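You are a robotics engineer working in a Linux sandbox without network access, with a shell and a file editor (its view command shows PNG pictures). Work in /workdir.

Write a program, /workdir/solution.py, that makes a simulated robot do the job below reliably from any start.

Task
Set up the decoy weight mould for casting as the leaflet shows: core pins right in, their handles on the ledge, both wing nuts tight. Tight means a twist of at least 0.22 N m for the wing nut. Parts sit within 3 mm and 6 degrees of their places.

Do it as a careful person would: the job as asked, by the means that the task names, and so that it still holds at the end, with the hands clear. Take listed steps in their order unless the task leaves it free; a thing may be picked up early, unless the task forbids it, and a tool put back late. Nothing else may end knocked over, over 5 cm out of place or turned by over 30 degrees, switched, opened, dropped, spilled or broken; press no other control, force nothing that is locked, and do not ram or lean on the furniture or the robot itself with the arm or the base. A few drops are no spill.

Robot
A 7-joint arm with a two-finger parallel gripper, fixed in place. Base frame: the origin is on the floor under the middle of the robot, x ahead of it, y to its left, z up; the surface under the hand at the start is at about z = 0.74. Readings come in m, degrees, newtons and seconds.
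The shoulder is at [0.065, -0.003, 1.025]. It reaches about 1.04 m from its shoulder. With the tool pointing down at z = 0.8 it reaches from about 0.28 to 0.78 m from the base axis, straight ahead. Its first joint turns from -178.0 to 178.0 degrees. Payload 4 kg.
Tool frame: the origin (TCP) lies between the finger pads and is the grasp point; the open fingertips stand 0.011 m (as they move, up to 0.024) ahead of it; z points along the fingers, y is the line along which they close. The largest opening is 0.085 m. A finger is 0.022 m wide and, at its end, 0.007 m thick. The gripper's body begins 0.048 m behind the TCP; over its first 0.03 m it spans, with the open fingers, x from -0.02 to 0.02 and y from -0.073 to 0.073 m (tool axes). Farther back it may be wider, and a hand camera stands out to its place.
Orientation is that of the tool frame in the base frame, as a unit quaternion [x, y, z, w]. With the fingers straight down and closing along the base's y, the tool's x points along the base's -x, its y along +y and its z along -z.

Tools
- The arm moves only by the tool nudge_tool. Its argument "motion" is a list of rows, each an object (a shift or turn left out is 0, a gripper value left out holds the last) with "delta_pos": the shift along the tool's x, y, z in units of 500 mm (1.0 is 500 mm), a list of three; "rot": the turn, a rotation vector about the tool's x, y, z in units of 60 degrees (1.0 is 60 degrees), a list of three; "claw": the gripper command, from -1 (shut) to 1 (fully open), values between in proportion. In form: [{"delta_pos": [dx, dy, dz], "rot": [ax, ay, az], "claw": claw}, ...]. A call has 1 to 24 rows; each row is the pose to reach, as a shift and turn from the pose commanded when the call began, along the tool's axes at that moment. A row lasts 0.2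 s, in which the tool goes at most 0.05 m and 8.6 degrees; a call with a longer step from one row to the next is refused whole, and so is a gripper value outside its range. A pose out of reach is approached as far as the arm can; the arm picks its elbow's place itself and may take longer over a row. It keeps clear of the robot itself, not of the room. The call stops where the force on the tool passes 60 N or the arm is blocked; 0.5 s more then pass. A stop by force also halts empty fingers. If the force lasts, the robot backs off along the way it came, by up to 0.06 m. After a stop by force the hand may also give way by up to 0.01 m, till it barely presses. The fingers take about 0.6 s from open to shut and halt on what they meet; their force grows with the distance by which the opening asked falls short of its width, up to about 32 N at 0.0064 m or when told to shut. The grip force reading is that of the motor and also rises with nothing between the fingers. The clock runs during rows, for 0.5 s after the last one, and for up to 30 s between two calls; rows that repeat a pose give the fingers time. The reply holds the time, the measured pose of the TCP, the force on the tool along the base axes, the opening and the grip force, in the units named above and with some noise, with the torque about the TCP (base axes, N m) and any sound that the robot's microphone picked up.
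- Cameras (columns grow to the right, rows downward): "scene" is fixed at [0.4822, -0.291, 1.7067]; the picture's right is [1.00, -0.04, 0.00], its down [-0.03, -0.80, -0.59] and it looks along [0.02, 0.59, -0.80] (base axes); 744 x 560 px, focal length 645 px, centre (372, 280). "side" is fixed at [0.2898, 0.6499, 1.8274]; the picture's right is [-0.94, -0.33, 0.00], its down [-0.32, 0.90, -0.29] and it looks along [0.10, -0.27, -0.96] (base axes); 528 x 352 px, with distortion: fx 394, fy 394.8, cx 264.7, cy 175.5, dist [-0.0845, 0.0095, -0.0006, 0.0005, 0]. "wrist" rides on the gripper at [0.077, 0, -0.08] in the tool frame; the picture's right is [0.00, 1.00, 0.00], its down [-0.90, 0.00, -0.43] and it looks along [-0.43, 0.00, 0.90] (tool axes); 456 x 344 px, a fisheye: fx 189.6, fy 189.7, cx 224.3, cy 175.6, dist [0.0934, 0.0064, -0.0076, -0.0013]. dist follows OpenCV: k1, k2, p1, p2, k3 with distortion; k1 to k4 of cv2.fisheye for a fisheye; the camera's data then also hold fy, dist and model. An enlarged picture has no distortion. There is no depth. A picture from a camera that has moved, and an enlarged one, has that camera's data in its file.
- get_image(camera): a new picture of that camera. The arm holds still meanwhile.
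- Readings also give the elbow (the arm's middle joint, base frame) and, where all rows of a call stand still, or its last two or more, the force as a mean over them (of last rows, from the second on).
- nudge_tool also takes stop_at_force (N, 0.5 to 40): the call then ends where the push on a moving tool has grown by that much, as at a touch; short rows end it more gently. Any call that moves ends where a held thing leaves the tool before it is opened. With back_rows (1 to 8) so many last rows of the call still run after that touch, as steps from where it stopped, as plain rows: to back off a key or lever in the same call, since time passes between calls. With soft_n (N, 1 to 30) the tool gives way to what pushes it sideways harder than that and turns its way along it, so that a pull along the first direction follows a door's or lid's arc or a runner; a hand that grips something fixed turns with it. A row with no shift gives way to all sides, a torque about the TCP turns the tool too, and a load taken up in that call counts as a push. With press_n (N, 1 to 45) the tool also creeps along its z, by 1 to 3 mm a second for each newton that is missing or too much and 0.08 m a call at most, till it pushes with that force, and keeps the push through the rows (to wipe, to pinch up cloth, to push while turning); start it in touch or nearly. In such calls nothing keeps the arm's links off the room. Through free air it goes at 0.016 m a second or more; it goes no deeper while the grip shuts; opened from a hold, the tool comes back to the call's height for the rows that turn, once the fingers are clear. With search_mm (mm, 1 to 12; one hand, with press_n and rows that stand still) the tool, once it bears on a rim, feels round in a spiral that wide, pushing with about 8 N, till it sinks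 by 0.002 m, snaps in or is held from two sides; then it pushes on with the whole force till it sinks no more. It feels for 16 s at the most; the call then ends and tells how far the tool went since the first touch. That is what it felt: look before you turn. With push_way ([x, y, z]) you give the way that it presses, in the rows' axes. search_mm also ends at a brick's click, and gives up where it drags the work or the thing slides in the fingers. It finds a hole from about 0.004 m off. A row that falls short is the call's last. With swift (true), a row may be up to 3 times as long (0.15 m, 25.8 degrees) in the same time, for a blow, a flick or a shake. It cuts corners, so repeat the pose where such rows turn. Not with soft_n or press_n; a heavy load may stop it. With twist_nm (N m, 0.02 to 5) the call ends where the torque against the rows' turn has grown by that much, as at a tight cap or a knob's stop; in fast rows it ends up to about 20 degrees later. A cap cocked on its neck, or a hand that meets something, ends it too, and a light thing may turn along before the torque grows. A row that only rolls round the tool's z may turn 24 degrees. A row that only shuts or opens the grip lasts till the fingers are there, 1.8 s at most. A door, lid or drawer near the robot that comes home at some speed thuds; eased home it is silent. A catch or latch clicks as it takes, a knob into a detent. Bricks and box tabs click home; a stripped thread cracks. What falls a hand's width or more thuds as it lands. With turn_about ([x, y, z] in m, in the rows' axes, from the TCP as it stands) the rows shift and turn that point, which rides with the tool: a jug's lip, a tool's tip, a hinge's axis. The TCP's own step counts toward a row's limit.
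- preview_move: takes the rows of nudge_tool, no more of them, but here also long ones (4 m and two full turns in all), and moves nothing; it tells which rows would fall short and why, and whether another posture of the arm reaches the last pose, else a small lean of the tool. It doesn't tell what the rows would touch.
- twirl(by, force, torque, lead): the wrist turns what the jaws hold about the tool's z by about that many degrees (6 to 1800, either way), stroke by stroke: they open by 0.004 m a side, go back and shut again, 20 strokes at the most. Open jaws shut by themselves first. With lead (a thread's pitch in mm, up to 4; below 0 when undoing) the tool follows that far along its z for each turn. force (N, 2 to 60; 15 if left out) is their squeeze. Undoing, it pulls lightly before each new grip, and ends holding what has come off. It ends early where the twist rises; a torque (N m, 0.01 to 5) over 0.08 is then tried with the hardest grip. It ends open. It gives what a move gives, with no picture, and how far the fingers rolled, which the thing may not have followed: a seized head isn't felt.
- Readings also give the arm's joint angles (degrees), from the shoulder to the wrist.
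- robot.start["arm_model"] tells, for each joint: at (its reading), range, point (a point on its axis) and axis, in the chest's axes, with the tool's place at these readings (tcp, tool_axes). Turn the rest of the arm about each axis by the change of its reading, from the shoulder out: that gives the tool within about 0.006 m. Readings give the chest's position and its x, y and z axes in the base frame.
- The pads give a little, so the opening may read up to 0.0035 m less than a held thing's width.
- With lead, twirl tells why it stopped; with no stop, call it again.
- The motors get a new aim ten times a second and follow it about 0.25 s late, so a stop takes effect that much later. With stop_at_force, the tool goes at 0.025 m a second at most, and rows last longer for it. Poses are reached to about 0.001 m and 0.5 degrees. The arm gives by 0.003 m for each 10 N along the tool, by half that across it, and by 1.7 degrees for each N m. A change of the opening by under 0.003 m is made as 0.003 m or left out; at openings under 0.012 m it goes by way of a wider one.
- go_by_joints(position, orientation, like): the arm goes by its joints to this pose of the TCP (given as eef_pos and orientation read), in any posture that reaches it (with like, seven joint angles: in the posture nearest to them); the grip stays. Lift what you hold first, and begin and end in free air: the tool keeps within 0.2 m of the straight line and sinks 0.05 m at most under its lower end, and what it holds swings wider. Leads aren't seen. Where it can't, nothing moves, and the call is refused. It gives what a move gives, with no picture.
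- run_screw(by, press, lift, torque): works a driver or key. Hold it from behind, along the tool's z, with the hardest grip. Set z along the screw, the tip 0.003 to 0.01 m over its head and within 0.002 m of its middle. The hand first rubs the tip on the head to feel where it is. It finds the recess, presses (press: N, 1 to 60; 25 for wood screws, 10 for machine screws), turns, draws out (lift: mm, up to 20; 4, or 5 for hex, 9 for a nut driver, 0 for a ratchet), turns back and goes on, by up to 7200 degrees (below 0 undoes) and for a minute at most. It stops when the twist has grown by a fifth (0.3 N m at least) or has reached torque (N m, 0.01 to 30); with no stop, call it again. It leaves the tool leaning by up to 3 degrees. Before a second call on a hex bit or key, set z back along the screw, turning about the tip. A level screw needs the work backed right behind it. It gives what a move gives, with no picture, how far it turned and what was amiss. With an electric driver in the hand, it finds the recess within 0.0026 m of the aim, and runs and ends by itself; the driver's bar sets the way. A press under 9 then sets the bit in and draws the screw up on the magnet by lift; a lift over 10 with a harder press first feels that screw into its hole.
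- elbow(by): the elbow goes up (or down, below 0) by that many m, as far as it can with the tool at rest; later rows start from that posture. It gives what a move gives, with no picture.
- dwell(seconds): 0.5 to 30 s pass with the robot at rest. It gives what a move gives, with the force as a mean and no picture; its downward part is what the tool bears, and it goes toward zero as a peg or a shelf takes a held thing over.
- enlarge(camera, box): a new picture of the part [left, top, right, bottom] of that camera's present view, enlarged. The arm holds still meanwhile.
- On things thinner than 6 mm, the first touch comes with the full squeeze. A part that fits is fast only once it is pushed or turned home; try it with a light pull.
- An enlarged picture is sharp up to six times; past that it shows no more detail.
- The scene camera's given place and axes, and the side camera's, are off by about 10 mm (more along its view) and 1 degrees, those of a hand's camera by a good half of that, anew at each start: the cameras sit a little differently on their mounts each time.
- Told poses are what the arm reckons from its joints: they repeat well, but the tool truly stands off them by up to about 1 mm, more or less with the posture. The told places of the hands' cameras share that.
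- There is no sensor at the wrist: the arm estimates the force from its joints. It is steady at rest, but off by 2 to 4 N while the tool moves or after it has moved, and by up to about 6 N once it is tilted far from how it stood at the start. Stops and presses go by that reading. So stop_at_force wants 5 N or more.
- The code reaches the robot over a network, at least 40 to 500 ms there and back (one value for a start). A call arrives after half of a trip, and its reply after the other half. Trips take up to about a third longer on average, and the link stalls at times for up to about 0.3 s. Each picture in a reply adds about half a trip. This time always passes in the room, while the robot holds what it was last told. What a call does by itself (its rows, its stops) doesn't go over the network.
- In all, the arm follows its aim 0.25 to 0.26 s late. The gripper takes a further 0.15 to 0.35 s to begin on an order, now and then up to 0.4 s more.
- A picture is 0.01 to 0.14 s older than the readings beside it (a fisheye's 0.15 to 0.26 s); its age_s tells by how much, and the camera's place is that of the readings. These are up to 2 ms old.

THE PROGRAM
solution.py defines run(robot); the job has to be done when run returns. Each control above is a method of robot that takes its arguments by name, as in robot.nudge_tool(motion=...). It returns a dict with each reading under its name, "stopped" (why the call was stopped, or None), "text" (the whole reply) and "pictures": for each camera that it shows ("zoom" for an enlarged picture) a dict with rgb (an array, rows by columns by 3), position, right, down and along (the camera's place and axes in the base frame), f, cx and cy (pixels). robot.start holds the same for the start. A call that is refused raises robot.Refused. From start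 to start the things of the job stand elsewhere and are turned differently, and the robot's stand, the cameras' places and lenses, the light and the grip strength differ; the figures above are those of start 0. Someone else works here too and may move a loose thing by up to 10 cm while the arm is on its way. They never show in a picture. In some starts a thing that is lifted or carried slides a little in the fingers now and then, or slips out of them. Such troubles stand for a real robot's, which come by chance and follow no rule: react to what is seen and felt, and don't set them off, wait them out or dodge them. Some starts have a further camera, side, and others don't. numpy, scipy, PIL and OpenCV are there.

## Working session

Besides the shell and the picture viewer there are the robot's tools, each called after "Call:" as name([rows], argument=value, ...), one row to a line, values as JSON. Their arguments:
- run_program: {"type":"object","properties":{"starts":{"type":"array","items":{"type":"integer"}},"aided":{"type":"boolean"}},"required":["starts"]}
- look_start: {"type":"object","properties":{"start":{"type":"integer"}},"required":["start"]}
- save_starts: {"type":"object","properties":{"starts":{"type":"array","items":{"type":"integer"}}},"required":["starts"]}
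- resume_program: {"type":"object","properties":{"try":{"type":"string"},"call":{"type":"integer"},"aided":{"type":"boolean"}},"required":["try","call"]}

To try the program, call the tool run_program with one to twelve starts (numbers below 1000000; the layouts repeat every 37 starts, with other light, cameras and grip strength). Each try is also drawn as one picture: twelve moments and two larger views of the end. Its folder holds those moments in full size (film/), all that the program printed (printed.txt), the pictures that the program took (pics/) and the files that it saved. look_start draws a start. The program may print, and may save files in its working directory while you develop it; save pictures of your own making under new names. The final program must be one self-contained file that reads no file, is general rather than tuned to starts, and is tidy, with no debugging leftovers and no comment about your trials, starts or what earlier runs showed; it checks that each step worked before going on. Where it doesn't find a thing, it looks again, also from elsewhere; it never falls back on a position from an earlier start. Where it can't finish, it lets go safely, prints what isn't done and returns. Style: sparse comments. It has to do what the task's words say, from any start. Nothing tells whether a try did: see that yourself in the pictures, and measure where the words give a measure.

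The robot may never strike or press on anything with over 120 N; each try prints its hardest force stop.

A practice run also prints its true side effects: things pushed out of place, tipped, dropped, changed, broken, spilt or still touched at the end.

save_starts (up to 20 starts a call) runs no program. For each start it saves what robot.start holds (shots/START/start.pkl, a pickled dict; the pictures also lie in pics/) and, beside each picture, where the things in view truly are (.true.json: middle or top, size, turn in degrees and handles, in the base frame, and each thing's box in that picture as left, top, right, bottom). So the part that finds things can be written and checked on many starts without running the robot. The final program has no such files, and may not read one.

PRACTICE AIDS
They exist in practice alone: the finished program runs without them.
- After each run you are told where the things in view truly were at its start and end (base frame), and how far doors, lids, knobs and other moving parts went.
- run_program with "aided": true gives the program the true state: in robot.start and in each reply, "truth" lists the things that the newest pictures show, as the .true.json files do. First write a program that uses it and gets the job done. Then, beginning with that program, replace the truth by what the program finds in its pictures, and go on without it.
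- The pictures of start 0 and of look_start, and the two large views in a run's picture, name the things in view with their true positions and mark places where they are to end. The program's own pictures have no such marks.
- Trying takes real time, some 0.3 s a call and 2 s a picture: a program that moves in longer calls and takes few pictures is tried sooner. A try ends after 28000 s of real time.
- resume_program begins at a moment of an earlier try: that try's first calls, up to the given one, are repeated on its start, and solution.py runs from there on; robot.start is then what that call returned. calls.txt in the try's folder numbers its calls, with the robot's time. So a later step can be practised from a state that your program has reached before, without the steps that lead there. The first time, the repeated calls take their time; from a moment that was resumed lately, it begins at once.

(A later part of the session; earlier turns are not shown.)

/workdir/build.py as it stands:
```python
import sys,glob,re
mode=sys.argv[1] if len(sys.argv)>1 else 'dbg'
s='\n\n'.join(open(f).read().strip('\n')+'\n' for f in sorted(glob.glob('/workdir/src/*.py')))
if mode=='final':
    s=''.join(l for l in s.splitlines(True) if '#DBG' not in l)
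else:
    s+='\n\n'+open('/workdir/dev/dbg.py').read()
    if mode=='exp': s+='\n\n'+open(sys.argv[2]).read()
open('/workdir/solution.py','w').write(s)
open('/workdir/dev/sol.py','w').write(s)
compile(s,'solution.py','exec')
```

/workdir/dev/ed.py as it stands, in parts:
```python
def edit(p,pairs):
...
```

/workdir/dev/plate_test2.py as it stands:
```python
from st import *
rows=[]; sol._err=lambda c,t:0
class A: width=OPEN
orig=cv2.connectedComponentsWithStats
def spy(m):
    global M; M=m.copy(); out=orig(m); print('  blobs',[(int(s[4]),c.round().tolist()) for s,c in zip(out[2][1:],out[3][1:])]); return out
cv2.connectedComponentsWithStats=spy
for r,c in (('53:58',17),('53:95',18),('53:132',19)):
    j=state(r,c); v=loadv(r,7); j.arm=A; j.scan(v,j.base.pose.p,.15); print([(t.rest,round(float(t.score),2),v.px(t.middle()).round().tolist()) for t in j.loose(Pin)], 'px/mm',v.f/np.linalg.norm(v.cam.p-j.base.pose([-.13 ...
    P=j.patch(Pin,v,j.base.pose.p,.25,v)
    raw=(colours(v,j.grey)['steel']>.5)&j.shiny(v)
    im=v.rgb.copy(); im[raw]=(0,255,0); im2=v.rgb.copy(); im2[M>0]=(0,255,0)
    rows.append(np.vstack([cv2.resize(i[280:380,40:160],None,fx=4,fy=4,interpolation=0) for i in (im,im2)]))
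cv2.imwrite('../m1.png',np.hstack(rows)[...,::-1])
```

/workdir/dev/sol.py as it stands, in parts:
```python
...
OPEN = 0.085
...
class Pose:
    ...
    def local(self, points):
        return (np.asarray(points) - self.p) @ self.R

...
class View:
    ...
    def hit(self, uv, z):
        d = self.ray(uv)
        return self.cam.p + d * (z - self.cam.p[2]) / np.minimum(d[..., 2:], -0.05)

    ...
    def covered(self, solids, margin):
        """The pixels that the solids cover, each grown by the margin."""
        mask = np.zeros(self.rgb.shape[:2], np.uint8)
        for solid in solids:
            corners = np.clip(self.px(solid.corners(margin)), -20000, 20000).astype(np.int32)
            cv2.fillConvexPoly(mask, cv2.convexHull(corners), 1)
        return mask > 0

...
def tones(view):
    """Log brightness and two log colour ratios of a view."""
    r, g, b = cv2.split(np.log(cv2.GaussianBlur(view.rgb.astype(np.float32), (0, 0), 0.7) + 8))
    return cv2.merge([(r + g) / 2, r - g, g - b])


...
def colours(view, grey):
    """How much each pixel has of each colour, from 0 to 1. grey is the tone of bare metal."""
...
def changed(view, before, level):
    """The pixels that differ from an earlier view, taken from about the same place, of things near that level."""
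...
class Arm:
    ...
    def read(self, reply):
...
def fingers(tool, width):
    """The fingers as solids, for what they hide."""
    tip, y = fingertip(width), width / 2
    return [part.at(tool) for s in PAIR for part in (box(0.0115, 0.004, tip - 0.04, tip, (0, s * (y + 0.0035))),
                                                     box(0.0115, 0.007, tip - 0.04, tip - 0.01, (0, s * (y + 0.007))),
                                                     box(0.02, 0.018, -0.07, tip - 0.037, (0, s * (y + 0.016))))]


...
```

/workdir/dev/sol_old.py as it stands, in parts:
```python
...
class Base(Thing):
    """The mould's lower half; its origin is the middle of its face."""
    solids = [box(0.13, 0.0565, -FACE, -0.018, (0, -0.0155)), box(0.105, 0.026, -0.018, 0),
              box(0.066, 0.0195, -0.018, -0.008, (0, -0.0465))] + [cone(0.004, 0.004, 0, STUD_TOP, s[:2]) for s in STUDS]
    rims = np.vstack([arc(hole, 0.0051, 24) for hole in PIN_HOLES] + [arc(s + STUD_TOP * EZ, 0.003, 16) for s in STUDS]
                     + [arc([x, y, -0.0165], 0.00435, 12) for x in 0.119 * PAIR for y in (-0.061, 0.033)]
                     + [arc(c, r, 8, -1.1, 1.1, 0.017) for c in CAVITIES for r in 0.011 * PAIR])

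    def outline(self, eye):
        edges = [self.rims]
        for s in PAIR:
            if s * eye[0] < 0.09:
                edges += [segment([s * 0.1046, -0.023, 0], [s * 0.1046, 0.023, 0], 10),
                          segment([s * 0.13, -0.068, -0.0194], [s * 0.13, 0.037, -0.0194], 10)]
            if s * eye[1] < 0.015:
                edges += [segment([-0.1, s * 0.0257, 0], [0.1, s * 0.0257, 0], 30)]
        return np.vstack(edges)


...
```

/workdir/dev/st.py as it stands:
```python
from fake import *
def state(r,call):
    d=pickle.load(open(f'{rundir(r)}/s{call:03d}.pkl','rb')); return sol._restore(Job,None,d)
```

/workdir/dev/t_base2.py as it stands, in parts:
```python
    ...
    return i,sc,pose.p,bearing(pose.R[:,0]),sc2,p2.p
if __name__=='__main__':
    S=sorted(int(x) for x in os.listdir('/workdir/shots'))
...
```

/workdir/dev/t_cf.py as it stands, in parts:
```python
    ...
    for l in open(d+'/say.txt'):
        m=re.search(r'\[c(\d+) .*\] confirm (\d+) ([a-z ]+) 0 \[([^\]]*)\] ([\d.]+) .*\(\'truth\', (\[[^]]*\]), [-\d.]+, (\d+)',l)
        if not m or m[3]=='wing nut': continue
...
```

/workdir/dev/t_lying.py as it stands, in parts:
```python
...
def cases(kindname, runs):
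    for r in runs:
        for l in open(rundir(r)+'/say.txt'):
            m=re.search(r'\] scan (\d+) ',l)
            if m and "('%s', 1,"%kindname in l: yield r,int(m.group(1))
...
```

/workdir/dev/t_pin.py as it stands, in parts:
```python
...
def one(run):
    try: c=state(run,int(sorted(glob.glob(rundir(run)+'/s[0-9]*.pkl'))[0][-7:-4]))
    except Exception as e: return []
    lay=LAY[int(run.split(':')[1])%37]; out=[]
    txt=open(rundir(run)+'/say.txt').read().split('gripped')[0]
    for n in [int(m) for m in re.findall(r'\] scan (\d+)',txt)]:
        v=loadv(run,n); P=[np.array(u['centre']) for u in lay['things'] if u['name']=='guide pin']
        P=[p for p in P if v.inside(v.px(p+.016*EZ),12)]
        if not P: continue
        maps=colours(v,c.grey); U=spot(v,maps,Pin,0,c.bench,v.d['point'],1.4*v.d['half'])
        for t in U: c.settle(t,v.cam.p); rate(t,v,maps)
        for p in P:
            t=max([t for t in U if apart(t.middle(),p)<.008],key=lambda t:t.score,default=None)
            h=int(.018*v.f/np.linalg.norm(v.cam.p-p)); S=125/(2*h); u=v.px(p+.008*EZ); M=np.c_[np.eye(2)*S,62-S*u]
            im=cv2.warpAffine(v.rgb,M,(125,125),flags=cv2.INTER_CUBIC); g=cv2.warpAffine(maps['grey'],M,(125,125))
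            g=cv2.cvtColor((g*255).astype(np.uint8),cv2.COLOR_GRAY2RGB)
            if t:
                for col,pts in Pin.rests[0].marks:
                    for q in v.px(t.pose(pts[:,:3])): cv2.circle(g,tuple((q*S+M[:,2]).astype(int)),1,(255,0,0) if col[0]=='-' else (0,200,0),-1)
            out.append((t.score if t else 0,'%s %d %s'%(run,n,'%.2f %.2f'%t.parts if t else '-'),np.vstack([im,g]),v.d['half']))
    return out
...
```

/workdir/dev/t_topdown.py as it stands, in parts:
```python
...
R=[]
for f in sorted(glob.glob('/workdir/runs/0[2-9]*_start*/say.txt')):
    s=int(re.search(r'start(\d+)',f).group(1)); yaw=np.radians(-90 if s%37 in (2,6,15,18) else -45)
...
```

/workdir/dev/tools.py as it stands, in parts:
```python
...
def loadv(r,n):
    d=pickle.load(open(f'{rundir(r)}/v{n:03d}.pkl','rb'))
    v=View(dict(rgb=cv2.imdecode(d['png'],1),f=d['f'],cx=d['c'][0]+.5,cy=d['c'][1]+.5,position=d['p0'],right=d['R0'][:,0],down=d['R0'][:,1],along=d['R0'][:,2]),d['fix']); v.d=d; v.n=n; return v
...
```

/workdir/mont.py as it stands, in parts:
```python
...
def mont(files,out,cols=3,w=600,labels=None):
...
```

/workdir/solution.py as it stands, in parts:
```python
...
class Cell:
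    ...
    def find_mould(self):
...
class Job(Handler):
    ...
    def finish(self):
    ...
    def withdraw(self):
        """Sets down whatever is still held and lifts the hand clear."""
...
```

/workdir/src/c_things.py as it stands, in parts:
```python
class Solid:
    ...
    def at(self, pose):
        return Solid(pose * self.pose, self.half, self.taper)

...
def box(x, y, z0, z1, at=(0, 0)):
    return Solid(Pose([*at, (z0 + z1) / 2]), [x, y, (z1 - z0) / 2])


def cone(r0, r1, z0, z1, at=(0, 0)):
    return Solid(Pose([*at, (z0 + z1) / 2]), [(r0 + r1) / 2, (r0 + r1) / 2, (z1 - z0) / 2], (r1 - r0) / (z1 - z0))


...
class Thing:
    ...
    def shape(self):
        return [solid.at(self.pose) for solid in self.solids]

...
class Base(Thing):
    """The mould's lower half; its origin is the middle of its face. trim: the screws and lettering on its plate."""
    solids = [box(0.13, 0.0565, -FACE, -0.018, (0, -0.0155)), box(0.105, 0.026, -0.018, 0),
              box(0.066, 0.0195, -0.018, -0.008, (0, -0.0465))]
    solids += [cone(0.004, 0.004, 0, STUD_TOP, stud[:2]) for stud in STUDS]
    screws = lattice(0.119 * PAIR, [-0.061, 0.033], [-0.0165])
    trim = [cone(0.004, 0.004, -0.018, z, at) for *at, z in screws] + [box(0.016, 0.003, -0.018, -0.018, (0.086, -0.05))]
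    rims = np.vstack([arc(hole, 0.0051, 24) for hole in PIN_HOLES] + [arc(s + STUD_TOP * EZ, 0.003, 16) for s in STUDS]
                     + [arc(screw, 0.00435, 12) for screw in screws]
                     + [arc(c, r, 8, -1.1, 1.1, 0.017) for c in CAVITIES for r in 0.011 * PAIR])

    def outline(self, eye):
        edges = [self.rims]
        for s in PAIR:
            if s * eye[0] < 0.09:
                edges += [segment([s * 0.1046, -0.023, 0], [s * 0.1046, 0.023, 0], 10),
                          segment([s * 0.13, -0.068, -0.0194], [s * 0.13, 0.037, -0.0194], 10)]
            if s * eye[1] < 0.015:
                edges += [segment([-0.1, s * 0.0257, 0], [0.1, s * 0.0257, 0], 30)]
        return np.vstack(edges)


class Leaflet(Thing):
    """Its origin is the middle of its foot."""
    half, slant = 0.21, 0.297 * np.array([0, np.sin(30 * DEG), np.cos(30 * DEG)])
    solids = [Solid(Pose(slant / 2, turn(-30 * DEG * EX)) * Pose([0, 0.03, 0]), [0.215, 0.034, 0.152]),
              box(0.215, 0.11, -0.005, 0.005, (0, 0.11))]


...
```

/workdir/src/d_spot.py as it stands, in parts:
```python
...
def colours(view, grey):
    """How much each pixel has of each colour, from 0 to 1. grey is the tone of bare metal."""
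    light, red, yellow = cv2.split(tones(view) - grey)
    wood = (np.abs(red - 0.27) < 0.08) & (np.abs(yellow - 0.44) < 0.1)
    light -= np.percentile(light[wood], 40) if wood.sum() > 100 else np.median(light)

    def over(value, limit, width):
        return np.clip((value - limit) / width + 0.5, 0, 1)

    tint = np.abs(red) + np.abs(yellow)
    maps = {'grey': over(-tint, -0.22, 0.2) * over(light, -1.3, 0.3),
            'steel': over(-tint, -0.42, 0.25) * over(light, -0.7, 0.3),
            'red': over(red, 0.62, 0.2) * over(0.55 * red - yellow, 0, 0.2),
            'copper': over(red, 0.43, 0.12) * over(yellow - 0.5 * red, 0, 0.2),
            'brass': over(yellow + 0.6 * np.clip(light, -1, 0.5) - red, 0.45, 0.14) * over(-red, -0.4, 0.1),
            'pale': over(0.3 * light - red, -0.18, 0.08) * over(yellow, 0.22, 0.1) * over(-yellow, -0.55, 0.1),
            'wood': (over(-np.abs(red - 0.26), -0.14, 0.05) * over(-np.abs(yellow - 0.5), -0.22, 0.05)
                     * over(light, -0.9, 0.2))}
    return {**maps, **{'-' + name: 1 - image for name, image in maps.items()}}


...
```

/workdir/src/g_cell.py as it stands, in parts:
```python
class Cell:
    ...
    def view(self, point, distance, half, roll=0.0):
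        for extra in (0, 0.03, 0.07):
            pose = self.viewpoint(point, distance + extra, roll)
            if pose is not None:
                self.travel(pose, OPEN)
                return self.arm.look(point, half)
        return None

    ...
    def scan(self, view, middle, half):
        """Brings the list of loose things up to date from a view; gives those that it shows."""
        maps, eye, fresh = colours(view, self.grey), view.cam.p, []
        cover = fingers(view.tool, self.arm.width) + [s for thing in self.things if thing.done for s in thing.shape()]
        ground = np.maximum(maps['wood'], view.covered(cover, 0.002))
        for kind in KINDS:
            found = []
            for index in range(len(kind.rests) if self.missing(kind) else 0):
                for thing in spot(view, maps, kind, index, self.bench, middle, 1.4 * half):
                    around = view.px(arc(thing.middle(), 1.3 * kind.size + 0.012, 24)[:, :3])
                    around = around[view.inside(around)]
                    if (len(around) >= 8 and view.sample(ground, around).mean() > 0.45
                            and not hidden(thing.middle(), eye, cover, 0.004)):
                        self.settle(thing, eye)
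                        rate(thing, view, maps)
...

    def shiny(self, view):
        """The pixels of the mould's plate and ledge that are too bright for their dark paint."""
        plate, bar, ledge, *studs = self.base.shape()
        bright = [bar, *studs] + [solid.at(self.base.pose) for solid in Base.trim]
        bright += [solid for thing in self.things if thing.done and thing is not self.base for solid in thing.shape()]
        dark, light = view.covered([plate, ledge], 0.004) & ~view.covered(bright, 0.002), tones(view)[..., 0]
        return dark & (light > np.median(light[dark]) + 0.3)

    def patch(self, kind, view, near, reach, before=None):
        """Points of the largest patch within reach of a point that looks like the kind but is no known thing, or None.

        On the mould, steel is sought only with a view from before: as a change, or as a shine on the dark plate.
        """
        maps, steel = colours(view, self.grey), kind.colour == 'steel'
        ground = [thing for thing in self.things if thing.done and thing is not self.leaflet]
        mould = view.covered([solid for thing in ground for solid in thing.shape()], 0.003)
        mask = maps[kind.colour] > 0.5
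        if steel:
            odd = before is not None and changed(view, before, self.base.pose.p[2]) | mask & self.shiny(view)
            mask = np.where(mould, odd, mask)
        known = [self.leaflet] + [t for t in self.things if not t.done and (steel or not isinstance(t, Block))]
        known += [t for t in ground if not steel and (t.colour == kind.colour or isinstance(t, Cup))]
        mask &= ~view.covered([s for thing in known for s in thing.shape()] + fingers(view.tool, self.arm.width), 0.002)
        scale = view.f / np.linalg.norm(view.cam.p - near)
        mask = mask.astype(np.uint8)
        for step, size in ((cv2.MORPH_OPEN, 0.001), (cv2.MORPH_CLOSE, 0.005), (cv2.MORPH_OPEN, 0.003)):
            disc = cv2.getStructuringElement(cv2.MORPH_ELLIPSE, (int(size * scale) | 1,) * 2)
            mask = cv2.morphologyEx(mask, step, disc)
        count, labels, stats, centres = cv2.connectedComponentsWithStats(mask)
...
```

View /workdir/m1.png

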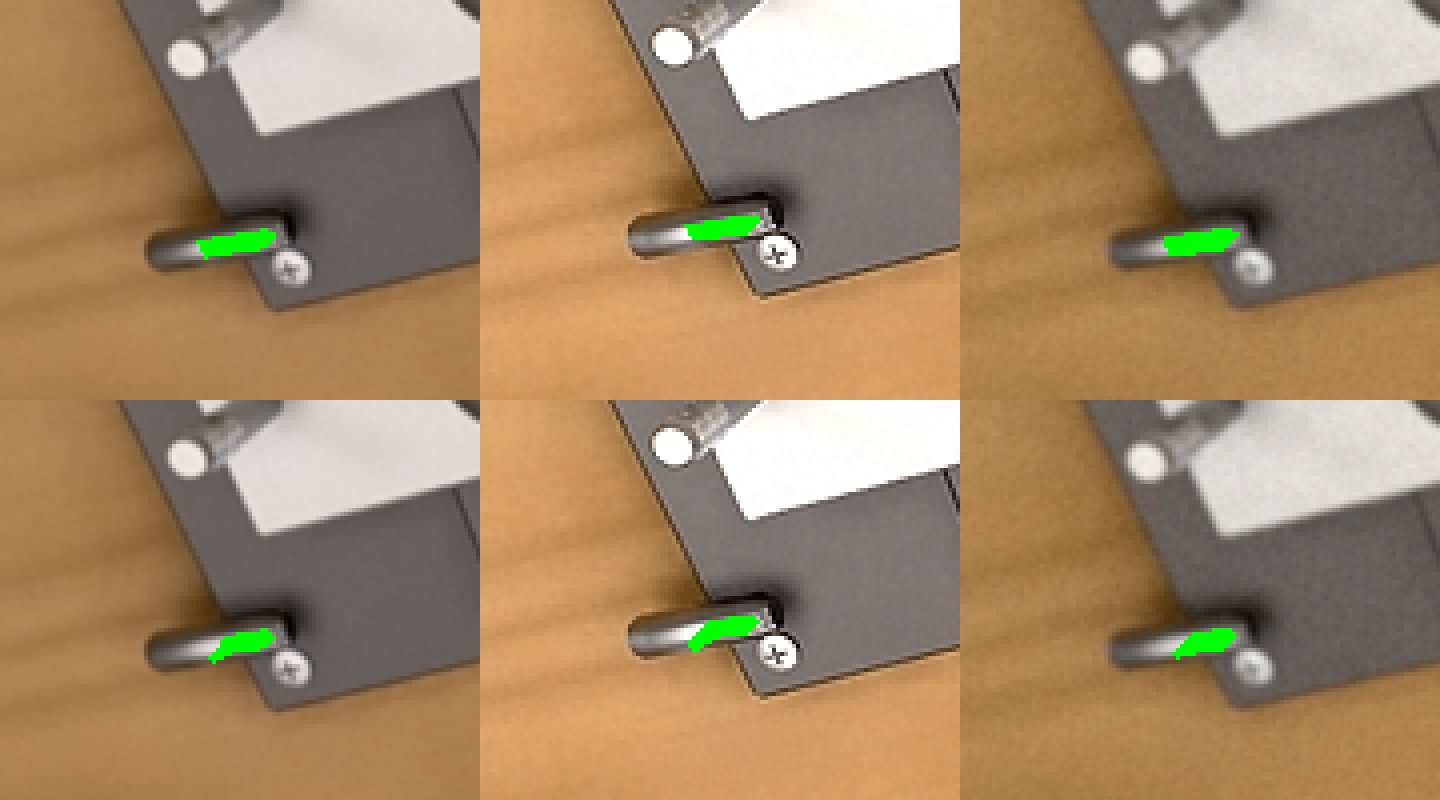

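```bash
cd /workdir/dev; python3 - <<'E'
from ed import *
edit('c_things.py',[
('''    """The mould's lower half; its origin is the middle of its face. trim: the screws and lettering on its plate."""
''','''    """The mould's lower half; its origin is the middle of its face."""
'''),
('''    trim = [cone(0.004, 0.004, -0.018, z, at) for *at, z in screws] + [box(0.016, 0.003, -0.018, -0.018, (0.086, -0.05))]
''',''),
('''        return np.vstack(edges)


class Leaflet''','''        return np.vstack(edges)

    def trim(self):
        """The screws and the lettering on its plate."""
        heads = [cone(0.004, 0.004, -0.018, z, at) for *at, z in self.screws]
        return [solid.at(self.pose) for solid in heads + [box(0.016, 0.003, -0.018, -0.018, (0.086, -0.05))]]


class Leaflet'''),
])
edit('g_cell.py',[
(('''    def shiny(self, view):''','''    def patch(self'''),'''    def shiny(self, view):
        """The pixels of the mould's plate and ledge that are too bright for their dark paint."""
        plate, bar, ledge, *studs = self.base.shape()
        others = [solid for thing in self.things if thing.done and thing is not self.base for solid in thing.shape()]
        dark = view.covered([plate, ledge], 0.004) & ~view.covered([bar, *studs, *self.base.trim(), *others], 0.002)
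        light = tones(view)[..., 0]
        return dark & (light > np.median(light[dark]) + 0.3) if dark.sum() > 1000 else False

'''),
('''        On the mould, steel is sought only with a view from before: as a change, or as a shine on the dark plate.
''','''        On the mould, steel shows only as a shine on the dark plate, or as a change from a view before.
'''),
('''            odd = before is not None and changed(view, before, self.base.pose.p[2]) | mask & self.shiny(view)
            mask = np.where(mould, odd, mask)
''','''            new = before is not None and changed(view, before, self.base.pose.p[2])
            mask = np.where(mould, mask & self.shiny(view) | new, mask)
'''),
('''        ground = np.maximum(maps['wood'], view.covered(cover, 0.002))
''','''        ground = np.maximum(maps['wood'], view.covered(cover, 0.002))
        maps['grey'][view.covered(self.base.trim(), 0.003)] = 0
'''),
])
E
sed -n '/def shiny/,/known = /p' ../src/g_cell.py; cat ed.py; cd ..; python3 build.py; cd dev; python3 plate_test2.py
cat > shiny_fp.py <<'E'
from st import *
import re,os
from multiprocessing import Pool
def job(d):
    r=os.path.basename(d).replace('_start',':'); out=[]; count=0
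    S=[]
    for f in sorted(glob.glob(d+'/s[0-9]*.pkl')):
        q=pickle.load(open(f,'rb')); S.append((q['n'],q['calls']))
    say=open(d+'/say.txt').read()
    ns={int(m) for m in re.findall(r'scan (\d+)',say)}|{int(m) for m in re.findall(r'confirm (\d+)',say)}
    for n in sorted(ns):
        prev=[c for k,c in S if k<n]
        if not prev or not os.path.exists(f'{d}/v{n:03d}.pkl'): continue
        j=state(r,prev[-1]); v=loadv(r,n)
        if j.held is not None: continue
        sh=j.shiny(v)
        if sh is False: continue
        count+=1
        m=(colours(v,j.grey)['steel']>.5)&sh&~v.covered([s for t in j.things if not t.done for s in t.shape()]+fingers(v.tool,OPEN),.002)
        scale=v.f/np.linalg.norm(v.cam.p-j.base.pose.p); m=m.astype(np.uint8)
        for step,size in ((cv2.MORPH_OPEN,.001),(cv2.MORPH_CLOSE,.005),(cv2.MORPH_OPEN,.003)):
            m=cv2.morphologyEx(m,step,cv2.getStructuringElement(cv2.MORPH_ELLIPSE,(int(size*scale)|1,)*2))
        k,l,st,ce=cv2.connectedComponentsWithStats(m)
        for i in range(1,k):
            p=v.hit(ce[i],j.bench+.016); a=st[i,4]*(v.cam.local(p)[2]/v.f)**2*1e6
            if a>50:
                im=v.rgb.copy(); im[l==i]=(0,255,0); out.append((round(a),r,n,j.base.pose.local(p).round(3).tolist(),im))
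    return count,out
if __name__=='__main__':
    D=[d for a in sys.argv[1:] for d in sorted(glob.glob(f'/workdir/runs/{a}_start*'))]
    R=Pool(8).map(job,D); print('views',sum(c for c,_ in R))
    O=sorted([o for _,x in R for o in x],key=lambda o:-o[0])
    for o in O[:30]: print(o[:4])
    if O: mont.mont([o[4] for o in O[:12]],'/workdir/m1.png',4,400,labels=[str(o[:3]) for o in O[:12]])
E
ls ../runs | cut -c1-3 | uniq -c | tail -12; timeout 550 python3 shiny_fp.py 049
```

```text
    def shiny(self, view):
        """The pixels of the mould's plate and ledge that are too bright for their dark paint."""
        plate, bar, ledge, *studs = self.base.shape()
        others = [solid for thing in self.things if thing.done and thing is not self.base for solid in thing.shape()]
        dark = view.covered([plate, ledge], 0.004) & ~view.covered([bar, *studs, *self.base.trim(), *others], 0.002)
        light = tones(view)[..., 0]
        return dark & (light > np.median(light[dark]) + 0.3) if dark.sum() > 1000 else False

    def patch(self, kind, view, near, reach, before=None):
        """Points of the largest patch within reach of a point that looks like the kind but is no known thing, or None.

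        On the mould, steel shows only as a shine on the dark plate, or as a change from a view before.
        """
        maps, steel = colours(view, self.grey), kind.colour == 'steel'
        ground = [thing for thing in self.things if thing.done and thing is not self.leaflet]
        mould = view.covered([solid for thing in ground for solid in thing.shape()], 0.003)
        mask = maps[kind.colour] > 0.5
        if steel:
            new = before is not None and changed(view, before, self.base.pose.p[2])
            mask = np.where(mould, mask & self.shiny(view) | new, mask)
        known = [self.leaflet] + [t for t in self.things if not t.done and (steel or not isinstance(t, Block))]
def edit(p,pairs):
    p='/workdir/src/'+p; s=open(p).read()
    for a,b in pairs:
        if isinstance(a,tuple):
            i=s.index(a[0]); j=s.index(a[1],i) if a[1] else len(s); s=s[:i]+b+s[j:]
        else:
            assert s.count(a)==1,(p,a,s.count(a)); s=s.replace(a,b)
    open(p,'w').write(s)
[(0, 1.21, [88.0, 336.0])] px/mm 1.0510707637568646
  blobs [(79, [116.0, 26.0]), (29, [234.0, 67.0]), (5, [155.0, 129.0]), (11, [212.0, 144.0]), (70, [100.0, 340.0]), (18, [1.0, 360.0])]
[(0, 1.34, [89.0, 331.0])] px/mm 1.065774007916957
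  blobs [(75, [117.0, 21.0]), (28, [236.0, 64.0]), (8, [157.0, 124.0]), (14, [215.0, 140.0]), (78, [100.0, 337.0]), (6, [0.0, 358.0]), (149, [451.0, 437.0]), (12, [336.0, 455.0])]
[] px/mm 1.0320953660725658
  blobs [(73, [117.0, 23.0]), (24, [236.0, 68.0]), (8, [213.0, 146.0]), (184, [92.0, 341.0]), (25, [2.0, 358.0]), (70, [452.0, 437.0]), (6, [338.0, 455.0])]
      1 041
      1 042
      1 043
      1 044
      1 045
      1 046
      1 047
      1 048
      8 049
      1 050
     10 051
      3 053
views 355
(345, '049:389', 78, [-0.112, 0.031, -0.01])
(186, '049:382', 81, [-0.075, -0.067, -0.01])
(185, '049:380', 93, [-0.121, 0.017, -0.01])
(136, '049:375', 102, [-0.096, 0.041, -0.01])
(53, '049:380', 57, [0.134, -0.008, -0.01])
```

View /workdir/m1.png

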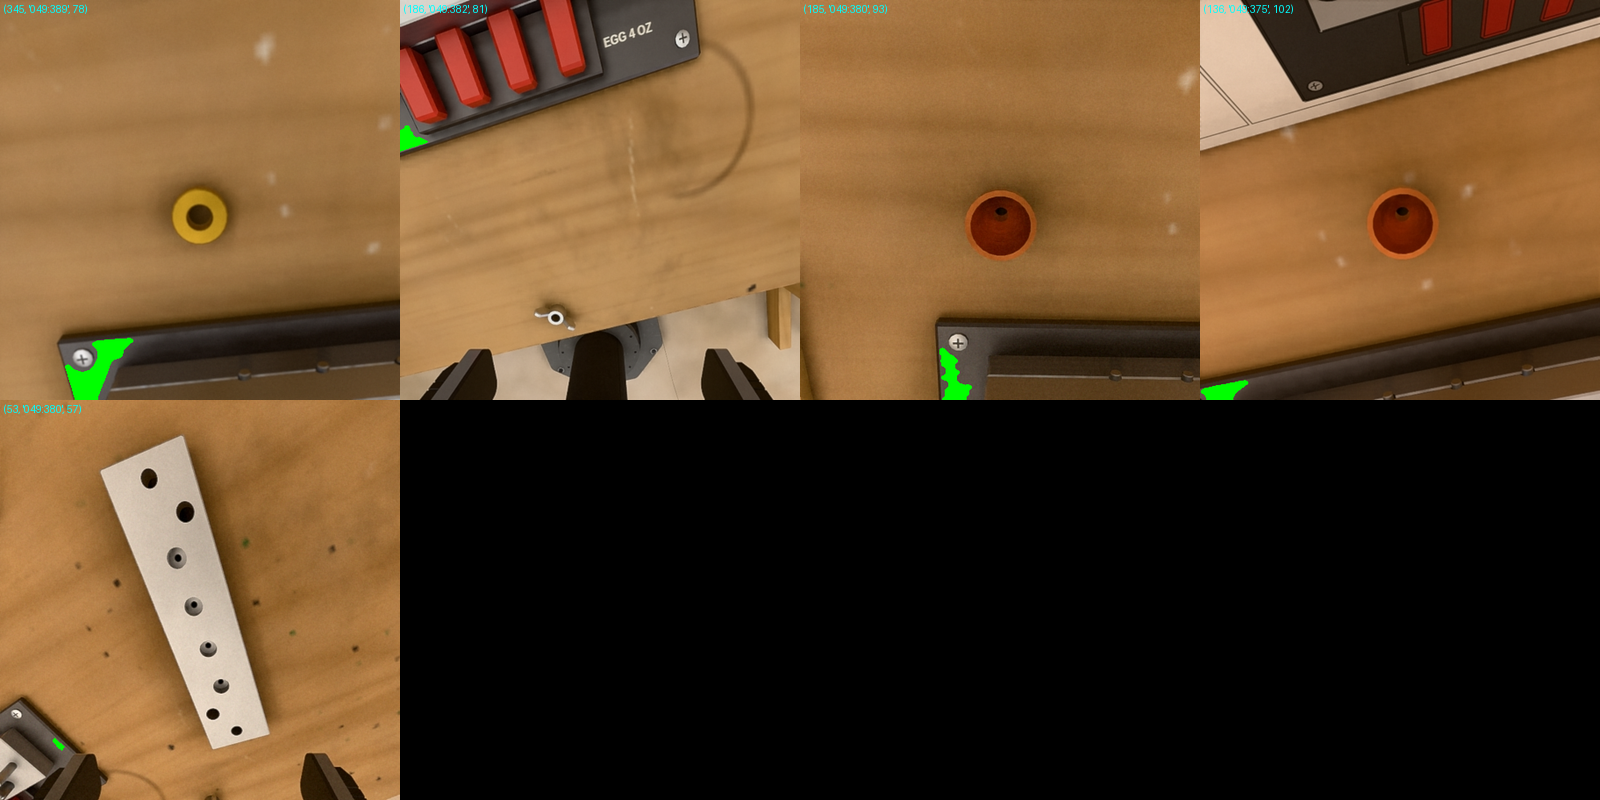

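```bash
cd /workdir/dev; python3 - <<'E'
from ed import *
edit('d_spot.py',[
('''            'red': over(red''','''            'shiny': over(-tint, -0.42, 0.25) * over(light, -0.12, 0.1),
            'red': over(red'''),
])
edit('g_cell.py',[
(('''    def shiny(self, view):''','''    def patch(self'''),'''    def dark(self, view):
        """The pixels where the view should show the mould's dark plate and ledge."""
        plate, bar, ledge, *studs = self.base.shape()
        others = [solid for thing in self.things if thing.done and thing is not self.base for solid in thing.shape()]
        return view.covered([plate, ledge], 0.004) & ~view.covered([bar, *studs, *self.base.trim(), *others], 0.002)

'''),
("mask & self.shiny(view) | new","(maps['shiny'] > 0.5) & self.dark(view) | new"),
])
s=open('shiny_fp.py').read()
s=s.replace("sh=j.shiny(v)","sh=j.dark(v)").replace("if sh is False","if sh.sum()<500").replace("['steel']","['shiny']")
open('shiny_fp.py','w').write(s)
s=open('plate_test2.py').read()
s=s.replace("['steel']>.5)&j.shiny(v)","['shiny']>.5)&j.dark(v)")
open('plate_test2.py','w').write(s)
E
cd ..; python3 build.py; cd dev; python3 plate_test2.py; ls ../runs | cut -c1-3 | uniq -c | awk '$1>2' | tr '\n' ' '; timeout 550 python3 shiny_fp.py 049
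```

```text
[(0, 1.21, [88.0, 336.0])] px/mm 1.0510707637568646
  blobs [(79, [116.0, 26.0]), (29, [234.0, 67.0]), (5, [155.0, 129.0]), (11, [212.0, 144.0]), (72, [100.0, 340.0]), (18, [1.0, 360.0])]
[(0, 1.34, [89.0, 331.0])] px/mm 1.065774007916957
  blobs [(75, [117.0, 21.0]), (28, [236.0, 64.0]), (8, [157.0, 124.0]), (14, [215.0, 140.0]), (78, [100.0, 337.0]), (6, [0.0, 358.0]), (149, [451.0, 437.0]), (12, [336.0, 455.0])]
[] px/mm 1.0320953660725658
  blobs [(73, [117.0, 23.0]), (24, [236.0, 68.0]), (8, [213.0, 146.0]), (183, [92.0, 341.0]), (25, [2.0, 358.0]), (70, [452.0, 437.0]), (6, [338.0, 455.0])]
      4 007       6 017       4 019       4 024       6 025       6 026       6 028       6 029       4 031       4 032       5 033       4 034       6 035       6 038       8 039       8 040       8 049      10 051       3 053 views 356
(1225, '049:382', 124, [0.056, 0.035, -0.01])
(1150, '049:382', 123, [0.019, 0.035, -0.01])
(1109, '049:380', 120, [-0.05, 0.035, -0.01])
(1088, '049:380', 123, [0.054, 0.035, -0.01])
(1056, '049:380', 121, [-0.016, 0.035, -0.01])
(957, '049:380', 122, [0.017, 0.034, -0.01])
(916, '049:389', 157, [0.051, 0.034, -0.01])
(905, '049:379', 131, [-0.019, 0.035, -0.01])
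(897, '049:379', 133, [0.051, 0.034, -0.01])
(896, '049:375', 139, [-0.053, 0.034, -0.01])
(876, '049:375', 120, [-0.054, 0.034, -0.01])
(852, '049:375', 142, [0.051, 0.034, -0.01])
(847, '049:389', 156, [0.014, 0.034, -0.01])
(842, '049:378', 133, [0.05, 0.034, -0.01])
(824, '049:389', 143, [0.015, 0.034, -0.01])
(813, '049:379', 132, [0.013, 0.034, -0.01])
(771, '049:375', 140, [-0.021, 0.034, -0.01])
(766, '049:378', 131, [-0.022, 0.034, -0.01])
(760, '049:378', 132, [0.013, 0.034, -0.01])
(754, '049:375', 121, [-0.022, 0.034, -0.01])
(708, '049:375', 141, [0.012, 0.034, -0.01])
(707, '049:382', 121, [-0.09, -0.045, -0.01])
(638, '049:380', 120, [-0.089, -0.046, -0.01])
(587, '049:379', 133, [0.077, -0.054, -0.01])
(563, '049:378', 133, [0.078, -0.054, -0.01])
(515, '049:382', 124, [0.086, -0.049, -0.01])
(429, '049:383', 173, [-0.089, -0.043, -0.01])
(397, '049:384', 125, [-0.09, -0.045, -0.01])
(379, '049:378', 130, [-0.079, -0.044, -0.01])
(379, '049:389', 157, [0.079, -0.055, -0.01])
```

```bash
cd /workdir/dev; python3 - <<'E'
from ed import *
edit('d_spot.py',[
('''            'shiny': over(-tint, -0.42, 0.25) * over(light, -0.12, 0.1),
''',''),
])
edit('g_cell.py',[
(('''    def dark(self, view):''','''    def patch(self'''),'''    def shiny(self, view, wood):
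        """The pixels of the mould's plate and ledge that are too bright for their dark paint."""
        plate, bar, ledge, *studs = self.base.shape()
        others = [solid for thing in self.things if thing.done and thing is not self.base for solid in thing.shape()]
        dark = view.covered([plate, ledge], 0.004) & ~view.covered([bar, *studs, *self.base.trim(), *others], 0.002)
        light = tones(view)[..., 0]
        if min(dark.sum(), wood.sum()) < 500:
            return False
        return dark & (light > max(np.median(light[dark]) + 0.3, np.median(light[wood]) - 0.15))

'''),
("(maps['shiny'] > 0.5) & self.dark(view) | new","mask & self.shiny(view, maps['wood'] > 0.5) | new"),
])
s=open('shiny_fp.py').read()
s=s.replace("sh=j.dark(v)","sh=j.shiny(v,colours(v,j.grey)['wood']>.5)").replace("if sh.sum()<500","if sh is False").replace("['shiny']","['steel']")
open('shiny_fp.py','w').write(s)
s=open('plate_test2.py').read()
s=s.replace("['shiny']>.5)&j.dark(v)","['steel']>.5)&j.shiny(v,colours(v,j.grey)['wood']>.5)")
open('plate_test2.py','w').write(s)
E
cd ..; python3 build.py; cd dev; python3 plate_test2.py; timeout 570 python3 shiny_fp.py 049 040 039
```

```text
[(0, 1.21, [88.0, 336.0])] px/mm 1.0510707637568646
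  blobs [(79, [116.0, 26.0]), (29, [234.0, 67.0]), (5, [155.0, 129.0]), (11, [212.0, 144.0]), (70, [100.0, 340.0]), (18, [1.0, 360.0])]
[(0, 1.34, [89.0, 331.0])] px/mm 1.065774007916957
  blobs [(75, [117.0, 21.0]), (28, [236.0, 64.0]), (8, [157.0, 124.0]), (14, [215.0, 140.0]), (78, [100.0, 337.0]), (6, [0.0, 358.0]), (149, [451.0, 437.0]), (12, [336.0, 455.0])]
[] px/mm 1.0320953660725658
  blobs [(73, [117.0, 23.0]), (24, [236.0, 68.0]), (8, [213.0, 146.0]), (184, [92.0, 341.0]), (25, [2.0, 358.0]), (70, [452.0, 437.0]), (6, [338.0, 455.0])]
views 582
(106, '040:333', 114, [-0.073, -0.044, -0.01])
```

```bash
cd /workdir; cat > /tmp/exp_pins.py <<'E'
class Short(Job):
    def __init__(self, robot):
        super().__init__(robot)
        self.steps = self.steps[:2]
def run(robot):
    job = Short(robot)
    try:
        job.find_mould()
        job.finish()
        print('pins done')
    except (Trouble, robot.Refused) as t:
        print('Stopped', t)
    job.withdraw()
E
python3 build.py exp /tmp/exp_pins.py; tail -5 solution.py
```

```text
        job.finish()
        print('pins done')
    except (Trouble, robot.Refused) as t:
        print('Stopped', t)
    job.withdraw()
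```

Call:
run_program(starts=[58,95,132,169], aided=true)

```text
start 58: the program ran to its end; ended at 819 s after 327 calls; force stops 0; side effects: none; picture: runs/054_start58/film.png
truly, at the start (base frame, m): guide pin middle [0.374, 0.58, 0.76], turned -50.0 degrees; guide pin middle [0.411, 0.34, 0.753], turned 41.0 degrees; core pin middle [0.189, 0.534, 0.748], turned 39.0 degrees; pouring cup middle [0.272, 0.678, 0.755], turned 125.0 degrees; core pin middle [0.349, 0.452, 0.748], turned 175.0 degrees; pouring cup middle [0.471, 0.449, 0.755], turned -27.0 degrees; core pin middle [0.237, 0.363, 0.748], turned 85.0 degrees; pouring cup middle [0.282, 0.515, 0.755], turned 150.0 degrees; core pin middle [0.36, 0.234, 0.748], turned -66.0 degrees; pouring cup middle [0.442, 0.181, 0.755], turned 67.0 degrees; mould top middle [0.852, 0.054, 0.751], turned -36.0 degrees; brass collar middle [0.733, 0.226, 0.744], turned -145.0 degrees; brass collar middle [0.58, 0.047, 0.744], turned 126.0 degrees; wing nut middle [0.69, 0.147, 0.75], turned -88.0 degrees; wing nut middle [0.589, -0.031, 0.75], turned -8.0 degrees; pin block middle [0.423, 0.556, 0.746], turned -50.0 degrees
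truly, at the end (base frame, m): guide pin middle [0.498, 0.343, 0.766], turned -80.0 degrees; guide pin middle [0.577, 0.224, 0.766], turned -26.0 degrees; core pin middle [0.189, 0.534, 0.748], turned 39.0 degrees; pouring cup middle [0.272, 0.678, 0.755], turned 125.0 degrees; core pin middle [0.349, 0.452, 0.748], turned 175.0 degrees; pouring cup middle [0.471, 0.449, 0.755], turned -27.0 degrees; core pin middle [0.237, 0.363, 0.748], turned 85.0 degrees; pouring cup middle [0.282, 0.515, 0.755], turned 150.0 degrees; core pin middle [0.36, 0.234, 0.748], turned -66.0 degrees; pouring cup middle [0.442, 0.181, 0.755], turned 67.0 degrees; mould top middle [0.852, 0.054, 0.751], turned -36.0 degrees; brass collar middle [0.733, 0.226, 0.744], turned -145.0 degrees; brass collar middle [0.58, 0.047, 0.744], turned 126.0 degrees; wing nut middle [0.69, 0.147, 0.75], turned -88.0 degrees; wing nut middle [0.589, -0.031, 0.75], turned -8.0 degrees; decoy weight mould leaflet middle [0.777, 0.415, 0.873], turned -56.0 degrees
pins done

start 95: the program ran to its end; ended at 1047 s after 377 calls; force stops 0; side effects: none; picture: runs/054_start95/film.png
truly, at the start (base frame, m): guide pin middle [0.374, 0.58, 0.76], turned -50.0 degrees; guide pin middle [0.411, 0.34, 0.753], turned 41.0 degrees; core pin middle [0.189, 0.534, 0.748], turned 39.0 degrees; pouring cup middle [0.272, 0.678, 0.755], turned 125.0 degrees; core pin middle [0.349, 0.452, 0.748], turned 175.0 degrees; pouring cup middle [0.471, 0.449, 0.755], turned -27.0 degrees; core pin middle [0.237, 0.363, 0.748], turned 85.0 degrees; pouring cup middle [0.282, 0.515, 0.755], turned 150.0 degrees; core pin middle [0.36, 0.234, 0.748], turned -66.0 degrees; pouring cup middle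 [0.442, 0.181, 0.755], turned 67.0 degrees; mould top middle [0.852, 0.054, 0.751], turned -36.0 degrees; brass collar middle [0.733, 0.226, 0.744], turned -145.0 degrees; brass collar middle [0.58, 0.047, 0.744], turned 126.0 degrees; wing nut middle [0.69, 0.147, 0.75], turned -88.0 degrees; wing nut middle [0.589, -0.031, 0.75], turned -8.0 degrees
truly, at the end (base frame, m): guide pin middle [0.497, 0.342, 0.766], turned -80.0 degrees; guide pin middle [0.411, 0.34, 0.753], turned 41.0 degrees; core pin middle [0.189, 0.534, 0.748], turned 39.0 degrees; pouring cup middle [0.272, 0.678, 0.755], turned 125.0 degrees; core pin middle [0.349, 0.452, 0.748], turned 175.0 degrees; pouring cup middle [0.471, 0.449, 0.755], turned -27.0 degrees; core pin middle [0.237, 0.363, 0.748], turned 85.0 degrees; pouring cup middle [0.282, 0.515, 0.755], turned 150.0 degrees; core pin middle [0.36, 0.234, 0.748], turned -66.0 degrees; pouring cup middle [0.442, 0.181, 0.755], turned 67.0 degrees; mould top middle [0.852, 0.054, 0.751], turned -36.0 degrees; brass collar middle [0.733, 0.226, 0.744], turned -145.0 degrees; brass collar middle [0.58, 0.047, 0.744], turned 126.0 degrees; wing nut middle [0.69, 0.147, 0.75], turned -88.0 degrees; wing nut middle [0.589, -0.031, 0.75], turned -8.0 degrees; pin block middle [0.423, 0.556, 0.746], turned -50.0 degrees
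Stopped a guide pin was not found

start 132: the program ran to its end; ended at 312 s after 132 calls; force stops 0; side effects: none; picture: runs/054_start132/film.png
truly, at the start (base frame, m): guide pin middle [0.374, 0.58, 0.76], turned -50.0 degrees; guide pin middle [0.411, 0.34, 0.753], turned 41.0 degrees; core pin middle [0.189, 0.534, 0.748], turned 39.0 degrees; pouring cup middle [0.272, 0.678, 0.755], turned 125.0 degrees; core pin middle [0.349, 0.452, 0.748], turned 175.0 degrees; pouring cup middle [0.471, 0.449, 0.755], turned -27.0 degrees; core pin middle [0.237, 0.363, 0.748], turned 85.0 degrees; pouring cup middle [0.282, 0.515, 0.755], turned 150.0 degrees; core pin middle [0.36, 0.234, 0.748], turned -66.0 degrees; pouring cup middle [0.442, 0.181, 0.755], turned 67.0 degrees; mould top middle [0.852, 0.054, 0.751], turned -36.0 degrees; brass collar middle [0.733, 0.226, 0.744], turned -145.0 degrees; brass collar middle [0.58, 0.047, 0.744], turned 126.0 degrees; wing nut middle [0.69, 0.147, 0.75], turned -88.0 degrees; wing nut middle [0.589, -0.031, 0.75], turned -8.0 degrees; pin block middle [0.423, 0.556, 0.746], turned -50.0 degrees
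truly, at the end (base frame, m): guide pin middle [0.498, 0.343, 0.766], turned -80.0 degrees; guide pin middle [0.577, 0.224, 0.766], turned -26.0 degrees; core pin middle [0.189, 0.534, 0.748], turned 39.0 degrees; pouring cup middle [0.272, 0.678, 0.755], turned 125.0 degrees; core pin middle [0.349, 0.452, 0.748], turned 175.0 degrees; pouring cup middle [0.471, 0.449, 0.755], turned -27.0 degrees; core pin middle [0.237, 0.363, 0.748], turned 85.0 degrees; pouring cup middle [0.282, 0.515, 0.755], turned 150.0 degrees; core pin middle [0.36, 0.234, 0.748], turned -66.0 degrees; pouring cup middle [0.442, 0.181, 0.755], turned 67.0 degrees; mould top middle [0.852, 0.054, 0.751], turned -36.0 degrees; brass collar middle [0.733, 0.226, 0.744], turned -145.0 degrees; brass collar middle [0.58, 0.047, 0.744], turned 126.0 degrees; wing nut middle [0.69, 0.147, 0.75], turned -88.0 degrees; wing nut middle [0.589, -0.031, 0.75], turned -8.0 degrees; decoy weight mould leaflet middle [0.777, 0.415, 0.873], turned -56.0 degrees
pins done

start 169: the program ran to its end; ended at 293 s after 130 calls; force stops 0; side effects: none; picture: runs/054_start169/film.png
truly, at the start (base frame, m): guide pin middle [0.374, 0.58, 0.76], turned -50.0 degrees; guide pin middle [0.411, 0.34, 0.753], turned 41.0 degrees; core pin middle [0.189, 0.534, 0.748], turned 39.0 degrees; pouring cup middle [0.272, 0.678, 0.755], turned 125.0 degrees; core pin middle [0.349, 0.452, 0.748], turned 175.0 degrees; pouring cup middle [0.471, 0.449, 0.755], turned -27.0 degrees; core pin middle [0.237, 0.363, 0.748], turned 85.0 degrees; pouring cup middle [0.282, 0.515, 0.755], turned 150.0 degrees; core pin middle [0.36, 0.234, 0.748], turned -66.0 degrees; pouring cup middle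 [0.442, 0.181, 0.755], turned 67.0 degrees; mould top middle [0.852, 0.054, 0.751], turned -36.0 degrees; brass collar middle [0.733, 0.226, 0.744], turned -145.0 degrees; brass collar middle [0.58, 0.047, 0.744], turned 126.0 degrees; wing nut middle [0.69, 0.147, 0.75], turned -88.0 degrees; wing nut middle [0.589, -0.031, 0.75], turned -8.0 degrees; pin block middle [0.423, 0.556, 0.746], turned -50.0 degrees
truly, at the end (base frame, m): guide pin middle [0.498, 0.342, 0.766], turned -81.0 degrees; guide pin middle [0.577, 0.224, 0.766], turned -26.0 degrees; core pin middle [0.189, 0.534, 0.748], turned 39.0 degrees; pouring cup middle [0.272, 0.678, 0.755], turned 125.0 degrees; core pin middle [0.349, 0.452, 0.748], turned 175.0 degrees; pouring cup middle [0.471, 0.449, 0.755], turned -27.0 degrees; core pin middle [0.237, 0.363, 0.748], turned 85.0 degrees; pouring cup middle [0.282, 0.515, 0.755], turned 150.0 degrees; core pin middle [0.36, 0.234, 0.748], turned -66.0 degrees; pouring cup middle [0.442, 0.181, 0.755], turned 67.0 degrees; mould top middle [0.852, 0.054, 0.751], turned -36.0 degrees; brass collar middle [0.733, 0.226, 0.744], turned -145.0 degrees; brass collar middle [0.58, 0.047, 0.744], turned 126.0 degrees; wing nut middle [0.69, 0.147, 0.75], turned -88.0 degrees; wing nut middle [0.589, -0.031, 0.75], turned -8.0 degrees; decoy weight mould leaflet middle [0.777, 0.415, 0.873], turned -56.0 degrees
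pins done
```

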